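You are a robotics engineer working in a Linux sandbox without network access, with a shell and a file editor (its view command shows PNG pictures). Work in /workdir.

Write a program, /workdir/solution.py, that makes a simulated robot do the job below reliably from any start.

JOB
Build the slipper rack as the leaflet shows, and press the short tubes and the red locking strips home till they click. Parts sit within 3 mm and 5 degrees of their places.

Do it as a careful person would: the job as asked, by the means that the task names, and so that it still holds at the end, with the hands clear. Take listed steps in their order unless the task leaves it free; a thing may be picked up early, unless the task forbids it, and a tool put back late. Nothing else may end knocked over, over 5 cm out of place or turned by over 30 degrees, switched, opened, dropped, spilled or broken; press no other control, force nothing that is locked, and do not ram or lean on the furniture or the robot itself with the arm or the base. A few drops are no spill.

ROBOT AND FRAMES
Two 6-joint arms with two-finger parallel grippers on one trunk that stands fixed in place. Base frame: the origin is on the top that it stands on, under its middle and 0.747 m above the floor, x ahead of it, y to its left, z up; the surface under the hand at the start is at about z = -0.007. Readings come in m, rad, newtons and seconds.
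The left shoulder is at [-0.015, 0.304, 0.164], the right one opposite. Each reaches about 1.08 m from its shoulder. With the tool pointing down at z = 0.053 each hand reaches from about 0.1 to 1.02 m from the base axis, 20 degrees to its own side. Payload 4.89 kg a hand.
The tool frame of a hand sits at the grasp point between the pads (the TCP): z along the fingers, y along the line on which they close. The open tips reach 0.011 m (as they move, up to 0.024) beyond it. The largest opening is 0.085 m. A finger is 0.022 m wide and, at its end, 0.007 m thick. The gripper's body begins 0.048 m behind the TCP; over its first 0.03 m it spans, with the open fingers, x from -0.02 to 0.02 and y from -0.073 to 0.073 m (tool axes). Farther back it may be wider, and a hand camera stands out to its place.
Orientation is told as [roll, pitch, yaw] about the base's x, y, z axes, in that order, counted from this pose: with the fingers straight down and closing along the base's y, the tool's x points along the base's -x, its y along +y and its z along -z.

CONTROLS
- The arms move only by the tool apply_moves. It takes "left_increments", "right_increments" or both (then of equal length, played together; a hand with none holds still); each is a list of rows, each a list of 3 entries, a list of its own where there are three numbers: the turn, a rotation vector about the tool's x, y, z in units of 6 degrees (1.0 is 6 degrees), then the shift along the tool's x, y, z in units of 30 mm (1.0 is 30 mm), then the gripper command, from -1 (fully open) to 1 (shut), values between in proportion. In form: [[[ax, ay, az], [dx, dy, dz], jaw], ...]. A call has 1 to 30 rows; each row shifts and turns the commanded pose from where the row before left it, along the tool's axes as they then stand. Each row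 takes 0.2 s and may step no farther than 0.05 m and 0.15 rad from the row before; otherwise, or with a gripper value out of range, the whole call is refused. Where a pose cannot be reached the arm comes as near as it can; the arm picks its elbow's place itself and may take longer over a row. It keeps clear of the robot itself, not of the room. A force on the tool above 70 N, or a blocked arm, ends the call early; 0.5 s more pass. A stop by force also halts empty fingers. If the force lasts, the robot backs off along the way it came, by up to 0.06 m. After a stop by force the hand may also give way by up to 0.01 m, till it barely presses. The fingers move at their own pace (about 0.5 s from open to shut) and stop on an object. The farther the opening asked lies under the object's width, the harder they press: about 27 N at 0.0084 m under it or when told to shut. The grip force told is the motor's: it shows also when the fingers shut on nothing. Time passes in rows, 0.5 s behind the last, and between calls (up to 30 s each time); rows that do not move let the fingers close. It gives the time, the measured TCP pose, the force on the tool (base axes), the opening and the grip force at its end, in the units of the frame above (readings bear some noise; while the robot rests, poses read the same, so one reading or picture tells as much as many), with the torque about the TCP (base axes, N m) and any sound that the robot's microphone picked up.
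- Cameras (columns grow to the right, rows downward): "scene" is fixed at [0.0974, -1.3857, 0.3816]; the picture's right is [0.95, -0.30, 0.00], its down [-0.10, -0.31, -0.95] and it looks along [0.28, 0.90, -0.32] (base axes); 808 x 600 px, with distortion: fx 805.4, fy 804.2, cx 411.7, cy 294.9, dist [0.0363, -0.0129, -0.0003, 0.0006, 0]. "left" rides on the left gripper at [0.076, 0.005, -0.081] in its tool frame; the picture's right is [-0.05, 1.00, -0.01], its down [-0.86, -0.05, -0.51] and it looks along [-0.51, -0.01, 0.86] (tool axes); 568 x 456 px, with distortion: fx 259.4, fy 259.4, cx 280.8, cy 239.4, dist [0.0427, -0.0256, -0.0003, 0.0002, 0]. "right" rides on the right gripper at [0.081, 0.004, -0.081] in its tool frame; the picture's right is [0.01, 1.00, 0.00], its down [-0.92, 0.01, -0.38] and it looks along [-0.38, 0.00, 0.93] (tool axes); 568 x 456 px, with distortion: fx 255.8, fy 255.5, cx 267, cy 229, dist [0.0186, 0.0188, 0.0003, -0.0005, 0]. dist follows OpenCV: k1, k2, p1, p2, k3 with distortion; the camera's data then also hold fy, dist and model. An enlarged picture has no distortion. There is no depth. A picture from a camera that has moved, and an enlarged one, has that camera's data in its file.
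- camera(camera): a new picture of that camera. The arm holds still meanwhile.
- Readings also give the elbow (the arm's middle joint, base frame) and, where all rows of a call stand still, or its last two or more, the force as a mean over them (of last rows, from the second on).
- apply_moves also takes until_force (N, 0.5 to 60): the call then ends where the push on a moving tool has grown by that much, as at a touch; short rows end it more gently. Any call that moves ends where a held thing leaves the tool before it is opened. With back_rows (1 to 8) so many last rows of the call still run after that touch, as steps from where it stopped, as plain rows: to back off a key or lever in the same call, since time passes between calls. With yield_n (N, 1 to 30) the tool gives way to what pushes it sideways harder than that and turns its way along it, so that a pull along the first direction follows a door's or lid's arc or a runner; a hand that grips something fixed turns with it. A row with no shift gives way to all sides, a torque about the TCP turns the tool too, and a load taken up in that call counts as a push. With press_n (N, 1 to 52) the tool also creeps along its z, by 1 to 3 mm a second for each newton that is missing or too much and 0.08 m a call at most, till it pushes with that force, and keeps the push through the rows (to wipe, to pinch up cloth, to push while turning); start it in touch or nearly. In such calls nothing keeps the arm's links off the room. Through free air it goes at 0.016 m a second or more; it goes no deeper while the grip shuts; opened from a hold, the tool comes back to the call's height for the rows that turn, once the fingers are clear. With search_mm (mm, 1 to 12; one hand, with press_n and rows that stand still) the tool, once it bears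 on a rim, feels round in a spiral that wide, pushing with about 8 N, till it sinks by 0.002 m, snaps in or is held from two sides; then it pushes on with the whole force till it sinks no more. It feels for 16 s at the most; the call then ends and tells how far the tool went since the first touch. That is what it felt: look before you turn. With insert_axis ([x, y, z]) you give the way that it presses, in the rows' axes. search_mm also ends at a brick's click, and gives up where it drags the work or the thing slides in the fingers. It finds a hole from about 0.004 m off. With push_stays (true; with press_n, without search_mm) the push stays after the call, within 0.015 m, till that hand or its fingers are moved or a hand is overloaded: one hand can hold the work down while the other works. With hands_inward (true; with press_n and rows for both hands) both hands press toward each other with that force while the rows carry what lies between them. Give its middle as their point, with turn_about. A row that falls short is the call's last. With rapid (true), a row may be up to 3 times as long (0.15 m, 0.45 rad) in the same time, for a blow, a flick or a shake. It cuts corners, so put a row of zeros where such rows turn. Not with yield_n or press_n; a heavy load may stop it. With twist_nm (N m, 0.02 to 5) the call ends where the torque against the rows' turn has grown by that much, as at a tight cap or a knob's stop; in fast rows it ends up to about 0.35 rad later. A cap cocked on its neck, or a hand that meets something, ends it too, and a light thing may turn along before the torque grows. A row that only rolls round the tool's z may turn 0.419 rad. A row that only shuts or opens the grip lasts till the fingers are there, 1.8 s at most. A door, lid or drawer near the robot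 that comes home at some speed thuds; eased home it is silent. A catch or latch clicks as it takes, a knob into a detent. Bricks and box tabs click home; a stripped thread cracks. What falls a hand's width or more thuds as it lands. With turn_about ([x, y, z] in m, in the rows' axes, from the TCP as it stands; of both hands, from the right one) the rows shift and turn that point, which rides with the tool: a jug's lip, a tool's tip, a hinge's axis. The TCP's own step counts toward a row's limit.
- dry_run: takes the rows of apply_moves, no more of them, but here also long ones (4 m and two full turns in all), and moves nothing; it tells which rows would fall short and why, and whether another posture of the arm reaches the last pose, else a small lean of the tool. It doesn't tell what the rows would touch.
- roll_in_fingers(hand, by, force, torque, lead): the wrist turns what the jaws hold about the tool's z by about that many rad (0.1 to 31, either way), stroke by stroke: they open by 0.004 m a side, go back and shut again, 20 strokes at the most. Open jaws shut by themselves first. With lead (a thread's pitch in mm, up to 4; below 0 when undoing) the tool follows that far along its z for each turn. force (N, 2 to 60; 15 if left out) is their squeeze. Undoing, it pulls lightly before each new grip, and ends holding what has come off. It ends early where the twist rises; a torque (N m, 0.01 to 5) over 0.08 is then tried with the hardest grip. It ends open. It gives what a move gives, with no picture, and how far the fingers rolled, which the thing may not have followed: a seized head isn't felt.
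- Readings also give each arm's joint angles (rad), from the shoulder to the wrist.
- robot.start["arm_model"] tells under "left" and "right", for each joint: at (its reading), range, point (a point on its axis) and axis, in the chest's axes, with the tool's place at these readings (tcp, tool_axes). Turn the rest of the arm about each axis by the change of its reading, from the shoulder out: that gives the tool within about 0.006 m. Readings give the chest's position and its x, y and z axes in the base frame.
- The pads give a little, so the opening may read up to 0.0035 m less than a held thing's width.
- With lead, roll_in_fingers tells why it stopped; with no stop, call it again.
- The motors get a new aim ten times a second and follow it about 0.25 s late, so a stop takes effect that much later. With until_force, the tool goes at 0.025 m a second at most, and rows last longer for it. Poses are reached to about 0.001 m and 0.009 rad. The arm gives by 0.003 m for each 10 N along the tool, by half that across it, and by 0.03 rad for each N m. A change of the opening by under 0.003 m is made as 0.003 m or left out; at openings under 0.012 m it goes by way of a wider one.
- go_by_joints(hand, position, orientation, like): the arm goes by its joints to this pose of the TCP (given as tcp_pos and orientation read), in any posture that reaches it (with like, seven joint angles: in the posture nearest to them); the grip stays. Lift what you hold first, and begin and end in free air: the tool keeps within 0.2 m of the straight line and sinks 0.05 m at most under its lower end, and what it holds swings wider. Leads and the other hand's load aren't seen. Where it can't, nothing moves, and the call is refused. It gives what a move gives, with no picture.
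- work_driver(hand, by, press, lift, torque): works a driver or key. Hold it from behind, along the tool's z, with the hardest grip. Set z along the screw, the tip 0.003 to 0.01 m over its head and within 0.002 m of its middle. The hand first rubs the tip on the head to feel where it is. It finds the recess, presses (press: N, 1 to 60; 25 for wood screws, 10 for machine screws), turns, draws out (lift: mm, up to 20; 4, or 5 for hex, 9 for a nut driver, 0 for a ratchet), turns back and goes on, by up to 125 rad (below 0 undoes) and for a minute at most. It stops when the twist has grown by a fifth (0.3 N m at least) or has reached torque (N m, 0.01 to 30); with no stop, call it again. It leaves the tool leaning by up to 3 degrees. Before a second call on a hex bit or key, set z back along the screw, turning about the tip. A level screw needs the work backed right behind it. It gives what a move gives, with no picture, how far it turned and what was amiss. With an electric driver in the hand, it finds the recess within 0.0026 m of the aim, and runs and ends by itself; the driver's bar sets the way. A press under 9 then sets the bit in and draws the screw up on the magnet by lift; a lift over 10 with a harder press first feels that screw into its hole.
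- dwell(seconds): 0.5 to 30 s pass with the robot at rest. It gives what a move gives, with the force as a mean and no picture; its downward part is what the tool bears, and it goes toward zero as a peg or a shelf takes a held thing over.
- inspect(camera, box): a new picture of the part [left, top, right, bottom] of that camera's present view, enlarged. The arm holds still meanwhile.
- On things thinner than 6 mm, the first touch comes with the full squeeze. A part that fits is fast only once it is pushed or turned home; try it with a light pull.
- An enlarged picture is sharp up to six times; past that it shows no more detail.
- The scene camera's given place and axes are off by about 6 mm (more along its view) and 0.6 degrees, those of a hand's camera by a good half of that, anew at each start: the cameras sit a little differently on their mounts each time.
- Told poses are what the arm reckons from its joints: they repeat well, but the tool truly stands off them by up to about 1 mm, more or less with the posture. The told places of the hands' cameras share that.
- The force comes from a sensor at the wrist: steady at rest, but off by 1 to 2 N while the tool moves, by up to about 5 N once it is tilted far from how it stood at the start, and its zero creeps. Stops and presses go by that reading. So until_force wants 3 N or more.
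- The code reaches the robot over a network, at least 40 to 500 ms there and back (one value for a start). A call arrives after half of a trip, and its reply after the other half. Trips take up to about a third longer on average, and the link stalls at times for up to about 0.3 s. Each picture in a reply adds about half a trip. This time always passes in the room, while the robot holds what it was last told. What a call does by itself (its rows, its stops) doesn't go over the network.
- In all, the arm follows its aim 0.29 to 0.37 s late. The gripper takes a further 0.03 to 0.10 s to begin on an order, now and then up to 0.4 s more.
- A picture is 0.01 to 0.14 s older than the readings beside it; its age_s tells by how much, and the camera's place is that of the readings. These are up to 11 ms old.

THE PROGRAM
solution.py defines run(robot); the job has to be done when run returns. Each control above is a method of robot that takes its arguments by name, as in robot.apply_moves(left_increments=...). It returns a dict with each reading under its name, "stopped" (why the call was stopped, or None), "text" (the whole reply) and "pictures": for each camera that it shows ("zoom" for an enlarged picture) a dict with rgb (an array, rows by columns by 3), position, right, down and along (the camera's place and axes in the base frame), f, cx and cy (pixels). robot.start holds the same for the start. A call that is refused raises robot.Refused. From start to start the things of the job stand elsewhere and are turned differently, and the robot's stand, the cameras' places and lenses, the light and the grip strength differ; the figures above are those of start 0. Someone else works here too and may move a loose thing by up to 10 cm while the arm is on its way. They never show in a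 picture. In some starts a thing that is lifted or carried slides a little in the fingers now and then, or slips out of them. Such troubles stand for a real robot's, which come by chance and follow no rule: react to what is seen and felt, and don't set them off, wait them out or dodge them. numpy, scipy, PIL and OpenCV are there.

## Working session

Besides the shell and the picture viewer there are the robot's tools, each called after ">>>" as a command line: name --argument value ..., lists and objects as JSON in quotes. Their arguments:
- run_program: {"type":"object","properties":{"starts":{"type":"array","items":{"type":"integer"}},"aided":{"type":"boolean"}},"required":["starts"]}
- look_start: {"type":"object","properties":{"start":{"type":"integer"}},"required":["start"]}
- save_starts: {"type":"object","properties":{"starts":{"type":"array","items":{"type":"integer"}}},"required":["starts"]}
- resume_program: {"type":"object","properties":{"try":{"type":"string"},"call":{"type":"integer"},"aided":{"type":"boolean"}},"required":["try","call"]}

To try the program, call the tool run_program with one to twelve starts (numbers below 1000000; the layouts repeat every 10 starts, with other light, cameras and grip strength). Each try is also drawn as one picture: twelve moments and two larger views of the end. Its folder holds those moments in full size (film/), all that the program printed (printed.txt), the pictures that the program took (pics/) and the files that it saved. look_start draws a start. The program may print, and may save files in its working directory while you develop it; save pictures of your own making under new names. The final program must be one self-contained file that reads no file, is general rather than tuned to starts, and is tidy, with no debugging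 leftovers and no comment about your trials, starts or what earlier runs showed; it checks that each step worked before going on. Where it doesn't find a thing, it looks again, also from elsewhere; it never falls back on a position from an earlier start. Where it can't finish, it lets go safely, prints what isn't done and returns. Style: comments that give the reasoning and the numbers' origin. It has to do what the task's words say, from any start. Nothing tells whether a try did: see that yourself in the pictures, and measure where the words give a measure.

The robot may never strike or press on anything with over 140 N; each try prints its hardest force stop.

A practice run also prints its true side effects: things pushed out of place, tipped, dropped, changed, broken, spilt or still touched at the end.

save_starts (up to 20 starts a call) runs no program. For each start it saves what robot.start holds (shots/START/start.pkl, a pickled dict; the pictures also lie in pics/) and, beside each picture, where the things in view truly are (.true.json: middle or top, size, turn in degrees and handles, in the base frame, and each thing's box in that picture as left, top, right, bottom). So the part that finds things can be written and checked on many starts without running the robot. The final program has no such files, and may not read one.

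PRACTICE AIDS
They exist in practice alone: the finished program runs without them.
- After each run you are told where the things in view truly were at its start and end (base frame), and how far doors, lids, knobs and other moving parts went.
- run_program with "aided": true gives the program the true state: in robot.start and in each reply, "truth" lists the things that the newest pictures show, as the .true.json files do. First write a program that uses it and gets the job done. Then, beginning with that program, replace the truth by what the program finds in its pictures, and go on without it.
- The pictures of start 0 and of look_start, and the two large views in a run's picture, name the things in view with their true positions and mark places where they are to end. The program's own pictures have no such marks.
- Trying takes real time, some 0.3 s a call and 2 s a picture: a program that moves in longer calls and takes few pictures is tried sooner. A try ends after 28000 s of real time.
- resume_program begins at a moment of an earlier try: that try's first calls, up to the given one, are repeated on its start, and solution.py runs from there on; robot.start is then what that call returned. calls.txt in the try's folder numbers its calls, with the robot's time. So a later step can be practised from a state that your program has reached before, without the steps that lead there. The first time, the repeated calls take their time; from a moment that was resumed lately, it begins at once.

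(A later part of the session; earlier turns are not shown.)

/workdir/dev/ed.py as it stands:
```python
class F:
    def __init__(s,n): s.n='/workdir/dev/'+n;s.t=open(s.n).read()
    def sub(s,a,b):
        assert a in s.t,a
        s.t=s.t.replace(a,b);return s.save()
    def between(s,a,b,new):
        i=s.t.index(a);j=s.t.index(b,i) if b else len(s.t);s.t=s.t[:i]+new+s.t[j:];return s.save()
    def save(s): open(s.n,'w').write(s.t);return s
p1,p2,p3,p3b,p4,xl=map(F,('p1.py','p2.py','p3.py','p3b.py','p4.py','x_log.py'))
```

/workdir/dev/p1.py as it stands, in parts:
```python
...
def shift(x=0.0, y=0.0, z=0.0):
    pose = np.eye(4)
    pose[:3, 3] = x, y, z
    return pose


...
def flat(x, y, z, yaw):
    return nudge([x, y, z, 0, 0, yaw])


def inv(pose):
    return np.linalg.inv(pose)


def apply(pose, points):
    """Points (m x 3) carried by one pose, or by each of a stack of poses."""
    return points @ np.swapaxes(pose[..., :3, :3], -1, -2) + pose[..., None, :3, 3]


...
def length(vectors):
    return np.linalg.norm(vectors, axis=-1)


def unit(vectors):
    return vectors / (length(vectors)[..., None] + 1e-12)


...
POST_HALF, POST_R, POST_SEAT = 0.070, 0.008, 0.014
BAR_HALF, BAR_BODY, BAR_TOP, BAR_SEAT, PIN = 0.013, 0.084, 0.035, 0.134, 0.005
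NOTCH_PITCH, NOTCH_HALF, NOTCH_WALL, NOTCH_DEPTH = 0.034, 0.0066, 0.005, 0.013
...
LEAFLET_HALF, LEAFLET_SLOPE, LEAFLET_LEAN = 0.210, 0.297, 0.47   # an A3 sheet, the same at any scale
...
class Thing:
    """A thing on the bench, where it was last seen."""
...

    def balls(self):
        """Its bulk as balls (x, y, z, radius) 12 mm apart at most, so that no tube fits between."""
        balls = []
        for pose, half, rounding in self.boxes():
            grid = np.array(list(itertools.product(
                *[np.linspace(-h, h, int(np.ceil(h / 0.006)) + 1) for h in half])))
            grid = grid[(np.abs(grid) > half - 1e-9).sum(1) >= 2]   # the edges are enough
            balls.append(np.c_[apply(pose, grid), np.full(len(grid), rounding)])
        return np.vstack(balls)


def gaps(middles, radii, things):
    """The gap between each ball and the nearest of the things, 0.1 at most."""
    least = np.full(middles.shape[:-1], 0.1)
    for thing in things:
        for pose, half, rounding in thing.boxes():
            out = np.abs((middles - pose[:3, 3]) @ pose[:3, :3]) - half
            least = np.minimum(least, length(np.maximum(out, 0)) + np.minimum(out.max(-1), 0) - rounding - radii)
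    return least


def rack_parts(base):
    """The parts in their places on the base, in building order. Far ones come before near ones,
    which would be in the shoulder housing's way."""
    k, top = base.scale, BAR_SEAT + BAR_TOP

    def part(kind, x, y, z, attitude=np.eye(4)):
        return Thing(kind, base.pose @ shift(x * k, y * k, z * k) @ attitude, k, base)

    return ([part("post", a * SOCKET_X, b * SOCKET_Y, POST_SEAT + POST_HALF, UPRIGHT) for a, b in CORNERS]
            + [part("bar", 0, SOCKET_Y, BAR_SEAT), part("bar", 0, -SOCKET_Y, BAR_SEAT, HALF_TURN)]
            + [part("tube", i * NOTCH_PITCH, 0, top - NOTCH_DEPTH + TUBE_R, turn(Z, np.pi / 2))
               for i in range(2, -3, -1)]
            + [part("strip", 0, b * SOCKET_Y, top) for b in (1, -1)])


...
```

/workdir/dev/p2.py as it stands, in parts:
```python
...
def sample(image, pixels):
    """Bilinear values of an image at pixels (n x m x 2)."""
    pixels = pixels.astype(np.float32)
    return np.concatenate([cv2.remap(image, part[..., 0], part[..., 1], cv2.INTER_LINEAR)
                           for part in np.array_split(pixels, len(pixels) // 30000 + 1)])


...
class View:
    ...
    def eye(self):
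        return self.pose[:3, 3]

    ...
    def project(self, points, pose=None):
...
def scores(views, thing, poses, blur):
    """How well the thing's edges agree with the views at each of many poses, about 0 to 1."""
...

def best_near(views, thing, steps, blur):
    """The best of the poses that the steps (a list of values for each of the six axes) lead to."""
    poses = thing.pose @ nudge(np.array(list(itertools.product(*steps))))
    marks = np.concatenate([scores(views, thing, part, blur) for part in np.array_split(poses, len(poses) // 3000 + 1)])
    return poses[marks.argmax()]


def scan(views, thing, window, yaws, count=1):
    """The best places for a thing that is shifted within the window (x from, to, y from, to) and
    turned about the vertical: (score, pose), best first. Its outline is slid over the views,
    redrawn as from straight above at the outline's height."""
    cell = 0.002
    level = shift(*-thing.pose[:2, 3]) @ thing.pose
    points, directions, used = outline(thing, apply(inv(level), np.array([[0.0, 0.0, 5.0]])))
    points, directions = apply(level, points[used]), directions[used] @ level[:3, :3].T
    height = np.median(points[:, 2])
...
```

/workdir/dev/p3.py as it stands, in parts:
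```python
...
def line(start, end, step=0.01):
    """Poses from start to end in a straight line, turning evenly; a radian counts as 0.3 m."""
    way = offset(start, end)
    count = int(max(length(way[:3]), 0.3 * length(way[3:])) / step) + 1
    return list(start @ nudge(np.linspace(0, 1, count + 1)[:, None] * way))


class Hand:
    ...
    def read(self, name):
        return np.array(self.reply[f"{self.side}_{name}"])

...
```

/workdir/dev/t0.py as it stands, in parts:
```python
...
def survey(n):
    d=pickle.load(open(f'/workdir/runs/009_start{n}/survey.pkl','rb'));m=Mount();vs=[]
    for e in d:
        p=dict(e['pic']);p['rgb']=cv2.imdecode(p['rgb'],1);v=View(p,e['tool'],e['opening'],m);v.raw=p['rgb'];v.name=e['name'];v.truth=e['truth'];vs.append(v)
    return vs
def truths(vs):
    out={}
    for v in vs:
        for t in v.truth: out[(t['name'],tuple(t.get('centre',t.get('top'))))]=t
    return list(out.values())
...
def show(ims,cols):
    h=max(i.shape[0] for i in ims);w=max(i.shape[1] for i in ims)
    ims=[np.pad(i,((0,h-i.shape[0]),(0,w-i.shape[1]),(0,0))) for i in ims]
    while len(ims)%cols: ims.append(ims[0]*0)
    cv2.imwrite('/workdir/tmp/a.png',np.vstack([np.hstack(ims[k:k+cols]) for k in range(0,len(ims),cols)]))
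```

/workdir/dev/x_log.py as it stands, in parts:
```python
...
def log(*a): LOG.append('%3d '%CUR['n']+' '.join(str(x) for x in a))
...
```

```bash
cd /workdir; cat > tmp/a.py <<'E'
exec(open('/workdir/dev/t0.py').read())
names={}
ims=[]
for n in range(1,11):
    vs=survey(n)
    if n==1: print([(v.name,v.eye.round(2).tolist()) for v in vs])
    for t in truths(vs):
        if 'foot_top_z' in t: names.setdefault(t['name'],[]).append(round(t['foot_top_z'][1],2))
    if n in (2,6,9,10): ims+=[cv2.resize(v.raw[...,::-1],None,fx=.7,fy=.7,interpolation=cv2.INTER_AREA) for v in vs[:2]]
print({k:(len(v),max(v)) for k,v in names.items()})
show(ims,4)
E
python3 tmp/a.py
```

```text
[('parts', [0.26, -0.8, 0.46]), ('parts', [0.33, -0.62, 0.46]), ('base0', [0.31, -0.37, 0.46]), ('cal', [0.4, -0.48, 0.4]), ('cal', [0.4, -0.23, 0.43]), ('rest', [0.3, -0.1, 0.44]), ('cal', [0.4, -0.1, 0.4]), ('cal', [0.4, -0.4, 0.43])]
{'slipper rack base': (10, 0.04), 'side bar': (20, 0.04), 'long tube': (50, 0.02), 'short tube': (40, 0.15), 'locking strip': (20, 0.01), 'tube holder': (10, 0.02), 'peg rest': (2, 0.01), 'leaflet': (15, 0.26), 'tube rest': (10, 0.01), 'peg': (4, 0.02), 'washing-up liquid': (4, 0.22), 'kitchen roll': (7, 0.23), 'shine brush': (7, 0.04)}
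```

View /workdir/tmp/a.png

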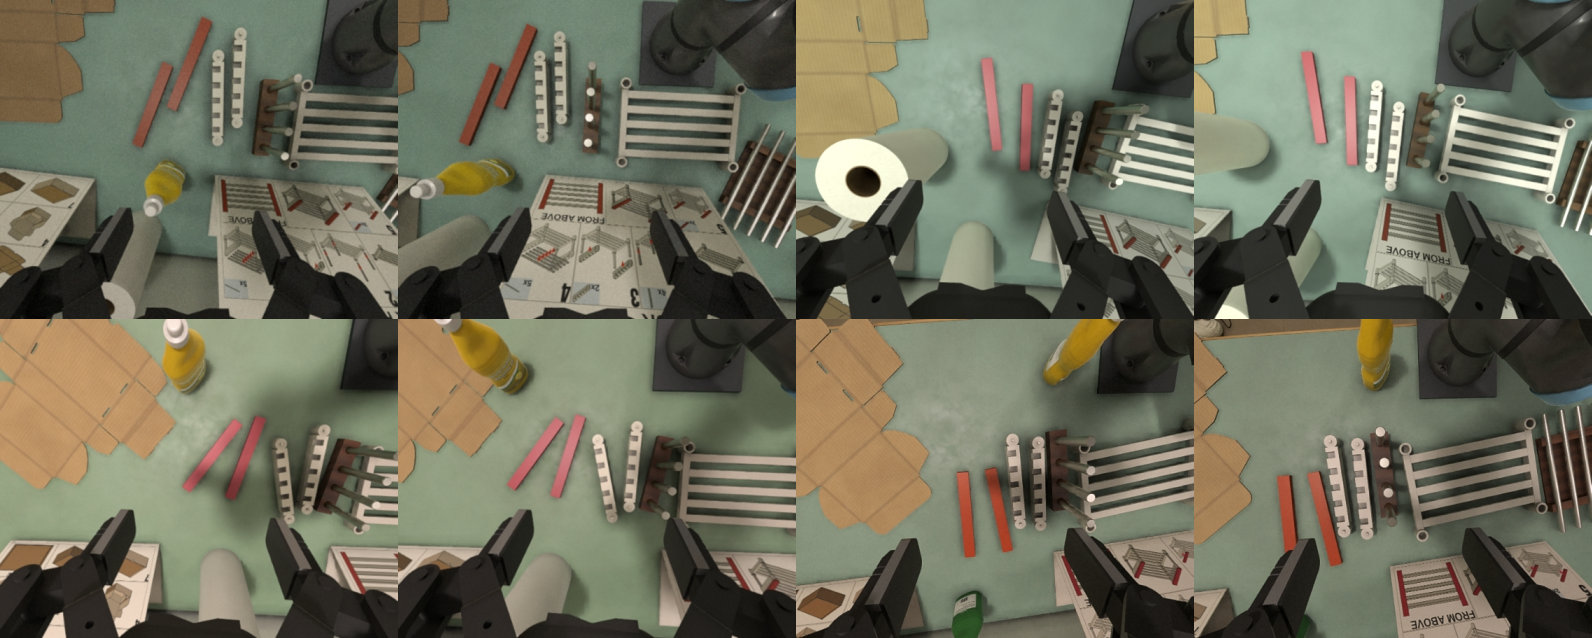

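```bash
cd /workdir; cat > tmp/a.py <<'E'
exec(open('/workdir/dev/t0.py').read())
ims=[]
cell=.01
xs,ys=np.arange(-.1,.75,cell),np.arange(-1.15,.3,cell)
G=np.stack(np.meshgrid(xs,ys,[0.],indexing='ij'),-1)[:,:,0]
for n in range(1,11):
    vs=survey(n);T=truths(vs);b=[t for t in T if t['name']=='slipper rack base'][0];floor=b['foot_top_z'][0]
    tints=[np.log(cv2.GaussianBlur(v.rgb,(0,0),1.5)+4) for v in vs];tints=[t[...,::2]-t[...,1:2] for t in tints]
    mid=G[25:55,25:115]
    bench=np.median(np.vstack([sample(t,v.project(mid))[sample(v.open,v.project(mid))>.99] for t,v in zip(tints,vs)]),0)
    free=0;seen=0
    for t,v in zip(tints,vs):
        m=cv2.erode((length(t-bench)<0.07)*v.open,np.ones((5,5)))
        for z in (0.01,.04,.07,.1,.13):
            px=v.project(G+[0,0,floor+z]);free=free+(sample(m,px)>.5);seen=seen+(sample(v.open,px)>.5)
    occ=(free==0)
    im=np.zeros(G.shape[:2]+(3,),np.uint8);im[occ]=(90,90,90);im[occ&(seen>=8)]=(255,255,255)
    im=cv2.resize(im,None,fx=3,fy=3,interpolation=0)
    for t in T:
        if 'foot_top_z' not in t: continue
        c=((t['centre'][1]-ys[0])/cell*3+1,(t['centre'][0]-xs[0])/cell*3+1)
        cv2.polylines(im,[cv2.boxPoints((c,(t['size'][1]*300,t['size'][0]*300),-t['yaw'])).astype(int)],True,(0,0,255) if t['foot_top_z'][1]>.16 else (0,200,0))
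    cv2.putText(im,str(n),(200,14),0,.5,(0,255,255));ims.append(np.pad(im,((0,3),(0,3),(0,0)),constant_values=128));print(n,bench)
show(ims,4)
E
python3 tmp/a.py
```

```text
1 [-0.1066 -0.2875]
2 [-0.0566 -0.1344]
3 [-0.0414 -0.1533]
4 [-0.1262 -0.1598]
5 [-0.0889 -0.192 ]
6 [-0.0949 -0.119 ]
7 [-0.1232 -0.2719]
8 [-0.0077 -0.2088]
9 [-0.0481 -0.1947]
10 [ 0.0302 -0.1501]
```

View /workdir/tmp/a.png

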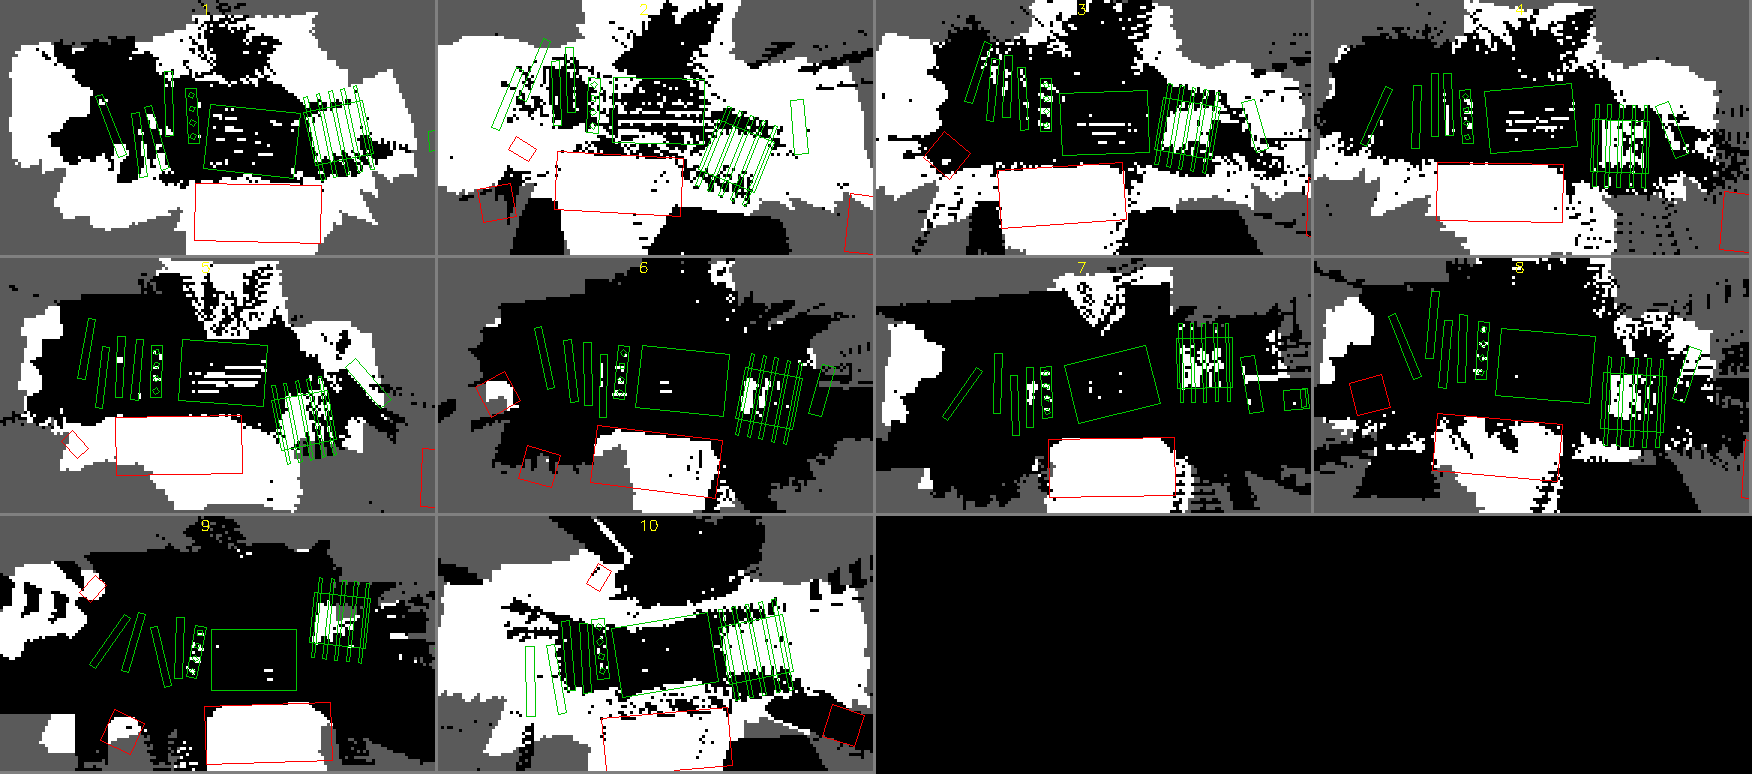

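```bash
cd /workdir; cat > tmp/a.py <<'E'
exec(open('/workdir/dev/t0.py').read())
np.set_printoptions(precision=2,suppress=True,linewidth=200)
ims=[]
cell=.01
xs,ys=np.arange(-.1,.75,cell),np.arange(-1.15,.3,cell)
G=np.stack(np.meshgrid(xs,ys,[0.],indexing='ij'),-1)[:,:,0]
KIT=('side bar','locking strip','tube holder','tube rest','long tube','short tube','slipper rack base')
for n in range(1,11):
    vs=survey(n);T=truths(vs);b=[t for t in T if t['name']=='slipper rack base'][0];floor=b['foot_top_z'][0]
    tints=[np.log(cv2.GaussianBlur(v.rgb,(0,0),1.5)+4) for v in vs];tints=[t[...,:2]-t[...,1:] for t in tints]
    d=np.full(G.shape[:2],9.)
    for t in T:
        if t['name'] in KIT:
            l=apply(inv(flat(*t['centre'],np.radians(t['yaw']))),G.reshape(-1,3)).reshape(G.shape)
            d=np.minimum(d,length(np.maximum(abs(l[...,:2])-np.array(t['size'][:2])/2,0)))
    mid=G[(d>.02)&(d<.07)][None]
    S=np.vstack([sample(t,v.project(mid))[sample(v.open,v.project(mid))>.99] for t,v in zip(tints,vs)])
    bench=np.median(S[S[:,0]<np.median(S[:,0])],0)
    for _ in range(3): bench=np.median(S[length(S-bench)<.1],0)
    rolls=[]
    for t in T:
        if t['name']=='kitchen roll':
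            P=np.array([[[*t['centre'][:2],z] for z in (0,.02,.04)]])
            R=np.vstack([sample(q,v.project(P))[sample(v.open,v.project(P))>.99] for q,v in zip(tints,vs)])
            if len(R): rolls.append(np.quantile(R[:,0],[0,.5]))
    free=0;seen=0
    for t,v in zip(tints,vs):
        m=cv2.erode((length(t-bench+[.05,0])<0.1)*v.open,np.ones((5,5)))
        for z in (0.01,.04,.07,.1,.13):
            px=v.project(G+[0,0,floor+z]);free=free+(sample(m,px)>.5);seen=seen+(sample(v.open,px)>.5)
    occ=(free==0)
    im=np.zeros(G.shape[:2]+(3,),np.uint8);im[occ]=(90,90,90);im[occ&(seen>=8)]=(255,255,255)
    im=cv2.resize(im,None,fx=3,fy=3,interpolation=0)
    for t in T:
        if 'foot_top_z' not in t: continue
        c=((t['centre'][1]-ys[0])/cell*3+1,(t['centre'][0]-xs[0])/cell*3+1)
        cv2.polylines(im,[cv2.boxPoints((c,(t['size'][1]*300,t['size'][0]*300),-t['yaw'])).astype(int)],True,(0,0,255) if t['foot_top_z'][1]>.16 else (0,200,0))
    cv2.putText(im,str(n),(200,14),0,.5,(0,255,255));ims.append(np.pad(im,((0,3),(0,3),(0,0)),constant_values=128));print(n,bench,np.quantile(S[:,0],[.1,.3,.5,.7,.9]),rolls)
show(ims,4)
E
python3 tmp/a.py
```

```text
1 [-0.18  0.33] [-0.19 -0.18 -0.17 -0.15  0.01] []
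2 [-0.15  0.14] [-0.17 -0.16 -0.15 -0.11  0.03] [array([0.01, 0.02])]
3 [-0.11  0.16] [-0.13 -0.12 -0.11 -0.1   0.04] [array([0.01, 0.03])]
4 [-0.19  0.17] [-0.21 -0.19 -0.18 -0.16 -0.02] []
5 [-0.15  0.21] [-0.17 -0.16 -0.14 -0.13  0.05] []
6 [-0.15  0.12] [-0.16 -0.15 -0.15 -0.14 -0.05] [array([-0.06, -0.04]), array([-0.04, -0.03])]
7 [-0.16  0.29] [-0.17 -0.16 -0.16 -0.15 -0.12] []
8 [-0.06  0.22] [-0.08 -0.07 -0.06 -0.05  0.05] [array([0.02, 0.03])]
9 [-0.08  0.21] [-0.09 -0.08 -0.08 -0.07 -0.04] [array([0.02, 0.05])]
10 [-0.07  0.16] [-0.08 -0.08 -0.07 -0.07 -0.05] [array([0.06, 0.06])]
```

View /workdir/tmp/a.png

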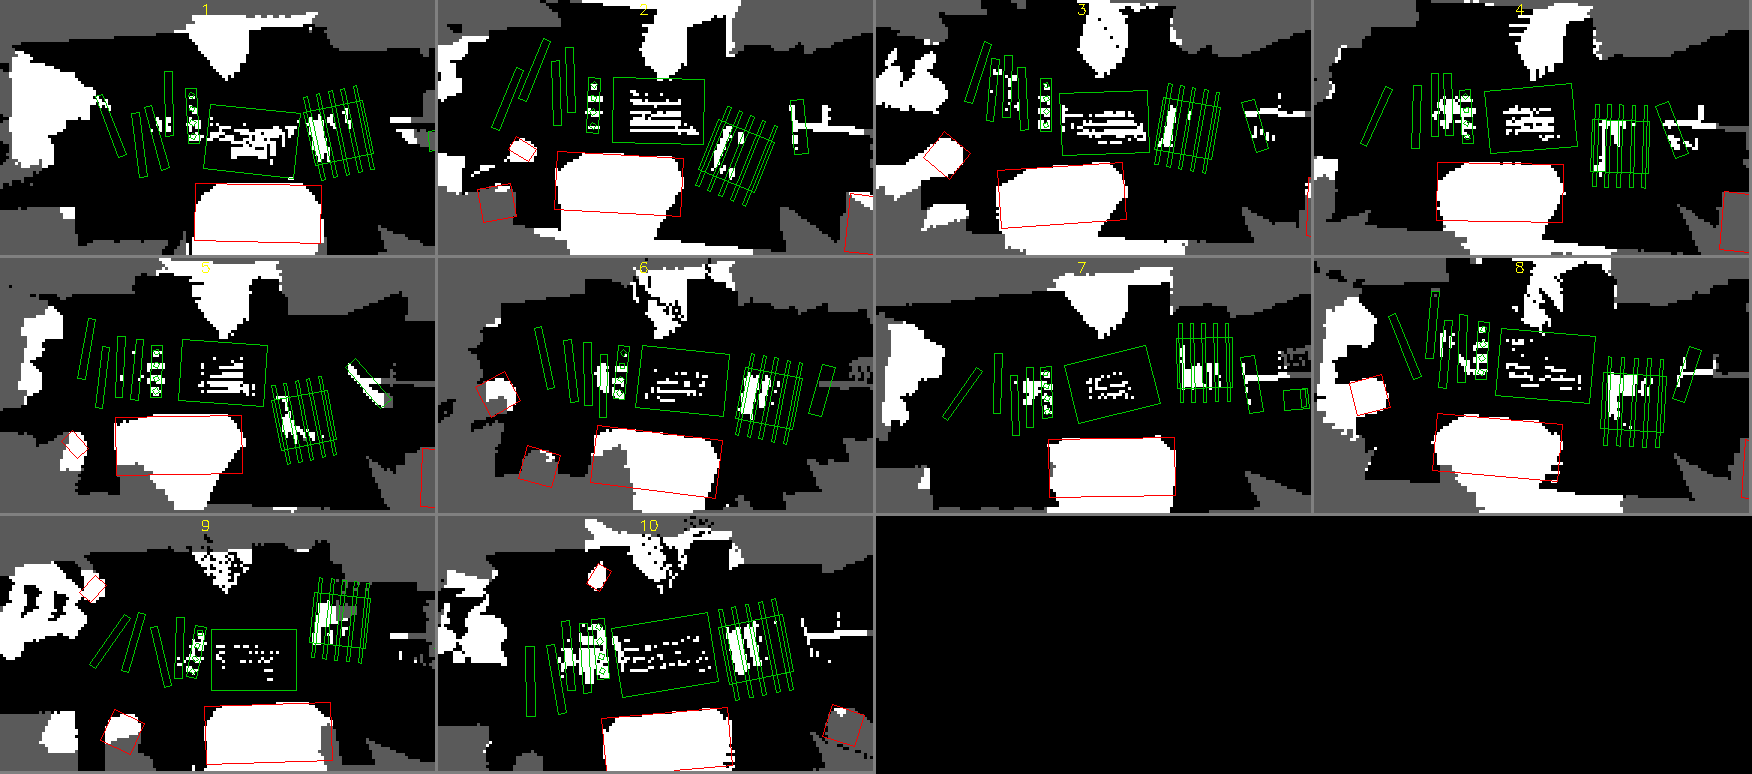

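```bash
cd /workdir; cp dev/p4.py tmp/p4_old.py; cat > tmp/e.py <<'E'
exec(open('/workdir/dev/ed.py').read())
p1.sub("0.013, 0.084, 0.035, 0.134, 0.005","0.013, 0.084, 0.034, 0.136, 0.006")
p1.between('''def gaps(''','''def rack_parts''','''def gaps(middles, radii, things):
    """The gap between each ball and the nearest of the things, 0.1 at most."""
    return np.min([np.full(middles.shape[:-1], 0.1)] + [thing.distance(middles) - radii for thing in things], 0)


''')
p1.sub('''    def balls(self):''','''    def distance(self, points):
        """How far points lie from its bulk; below zero inside it."""
        least = np.inf
        for pose, half, rounding in self.boxes():
            out = np.abs((points - pose[:3, 3]) @ pose[:3, :3]) - half
            least = np.minimum(least, length(np.maximum(out, 0)) + np.minimum(out.max(-1), 0) - rounding)
        return least

    def ends(self):
        """The two ends of a part's middle line."""
        pose, half, rounding = self.boxes()[0]
        return apply(pose, np.outer((-1, 1), X) * (half[0] + rounding))

    def balls(self):''')
p2.between('''def best_near''','''def scan(''','''def best_of(views, thing, poses, blur):
    """The one of many poses in which the thing agrees best with the views."""
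    batches = np.array_split(poses, len(poses) // 3000 + 1)
    return poses[np.concatenate([scores(views, thing, batch, blur) for batch in batches]).argmax()]


def propped(views, part):
    """A fallen part may lie on other things with either end. Gives the pose that suits all views,
    of those that look the same in the first."""
    ends = apply(part.pose, apply(inv(part.pose), part.ends()) * X)
    sight = views[0].eye - ends
    rises = np.array(list(itertools.product(np.arange(0, 0.07, 0.003), repeat=2)))
    ends = ends + rises[..., None] * sight / sight[:, 2:]
    along = unit(ends[:, 1] - ends[:, 0])
    across = unit(np.cross(Z, along))
    poses = np.tile(np.eye(4), (len(ends), 1, 1))
    poses[:, :3] = np.stack([along, across, np.cross(along, across), ends.mean(1)], 2)
    return best_of(views, part, poses, 1.0)


''')
p2.t=p2.t.rstrip('\n')+'''


class Clutter(Thing):
    """The bottles and kitchen rolls that stand about, as a map. A spot is free of them if, in some
    view, the bench or something low shows through the air above it."""

    CELL, TOP = 0.01, 0.218   # they are 0.23 high at most; the arm's model has 0.012 to spare

    def __init__(self, views, kit, leaflet, shoulder):
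        super().__init__("clutter", shift(0.03, -1.2, leaflet.pose[2, 3]), 1)
        spots = apply(self.pose, np.moveaxis(np.mgrid[:66, :145, :1], 0, -1)[:, :, 0] * self.CELL)
        from_kit = gaps(spots + 0.004 * Z, 0, kit)
        # A tint, the logarithms of red over green and of green over blue, is the same in shadow.
        tints = [-np.diff(np.log(cv2.GaussianBlur(view.rgb, (0, 0), 1.5) + 4)) for view in views]
        around = [view.project(spots[None, (from_kit > 0.02) & (from_kit < 0.07)]) for view in views]
        seen = np.vstack([sample(tint, pixels)[sample(view.open, pixels) > 0.99]
                          for view, tint, pixels in zip(views, tints, around)])
        bench = np.median(seen[seen[:, 0] < np.median(seen[:, 0])], 0)
        shown = free = False
        for view, tint in zip(views, tints):
            # White paper is redder than the bench by 0.08 to 0.18, flat cardboard by 0.3 to 0.5.
            low = (length(tint - bench + (0.045, 0)) < 0.1) | (length(tint - bench - (0.42, 0.22)) < 0.2)
            low = cv2.erode(low * view.open, np.ones((5, 5)))
            for height in np.arange(0.01, 0.14, 0.03):
                pixels = view.project(spots + height * Z)
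                shown, free = shown | (sample(view.open, pixels) > 0.5), free | (sample(low, pixels) > 0.5)
        behind, beside, _ = np.moveaxis(apply(inv(leaflet.pose), spots), 2, 0)
        known = ((from_kit < 0.03) | (behind > -0.03) & (np.abs(beside) < LEAFLET_HALF + 0.03)
                 | (length((spots - shoulder - (0.03, 0.07, 0))[..., :2]) < 0.21))   # the arm's foot and housing
        tall = cv2.morphologyEx(np.uint8(shown & ~free & ~known), cv2.MORPH_OPEN, np.ones((3, 3)), borderValue=0)
        self.map = np.minimum(cv2.distanceTransform(1 - tall, cv2.DIST_L2, 5) * self.CELL, 1)

    def boxes(self):
        return []

    def distance(self, points):
        local = points - self.pose[:3, 3]
        cells = np.clip(np.round(local[..., :2] / self.CELL), 0, np.subtract(self.map.shape, 1)).astype(int)
        aside = np.hypot(self.map[cells[..., 0], cells[..., 1]], length(local[..., :2] - cells * self.CELL))
        return np.hypot(aside, np.maximum(local[..., 2] - self.TOP, 0))
''';p2.save()
E
python3 tmp/e.py
cat > tmp/a.py <<'E'
exec(open('/workdir/dev/t0.py').read())
np.set_printoptions(precision=2,suppress=True,linewidth=200)
K={'side bar':'bar','locking strip':'strip','tube holder':'holder','tube rest':'rest','slipper rack base':'base','long tube':'tube'}
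ims=[]
for n in range(1,11):
    vs=survey(n);T=truths(vs);b=[t for t in T if t['name']=='slipper rack base'][0];floor=b['foot_top_z'][0]
    kit=[Thing(K[t['name']],flat(*t['centre'][:2],floor+.018*(t['name']=='long tube'),np.radians(t['yaw']+90*(t['name']!='long tube'))),1) for t in T if t['name'] in K]
    l=min([t for t in T if t['name']=='leaflet'],key=lambda t:abs(t['centre'][1]+.4));L=Thing('leaflet',flat(*l['centre'][:2],floor,np.radians(l['yaw']+90))@shift(-.0965),1)
    c=Clutter(vs,kit,L,np.array([.06,-.42,.164]))
    t=-np.diff(np.log(vs[0].rgb[10:150,10:80].reshape(-1,3)+4));g=np.median(t[t[:,0]<np.quantile(t[:,0],.1)],0);print(n,np.median(t[t[:,0]>.1],0),end=' ')
    im=cv2.resize(np.uint8(np.dstack([(c.map==0)*255]*3)),None,fx=2,fy=2,interpolation=0)
    for t in T:
        if 'foot_top_z' not in t: continue
        q=((t['centre'][1]+1.2)*200+1,(t['centre'][0]-.03)*200+1)
        cv2.polylines(im,[cv2.boxPoints((q,(t['size'][1]*200,t['size'][0]*200),-t['yaw'])).astype(int)],True,(0,0,255) if t['foot_top_z'][1]>.16 else (0,200,0))
    ims.append(np.pad(im,((0,3),(0,3),(0,0)),constant_values=128))
show(ims,4)
E
python3 tmp/a.py
```

```text
1 [0.19 0.37] 2 [0.21 0.36] 3 [0.22 0.31] 4 [0.13 0.32] 5 [0.3  0.32] 6 [0.12 0.39] 7 [0.13 0.41] 8 [0.22 0.29] 9 [0.24 0.36] 10 [0.24 0.37] 
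```

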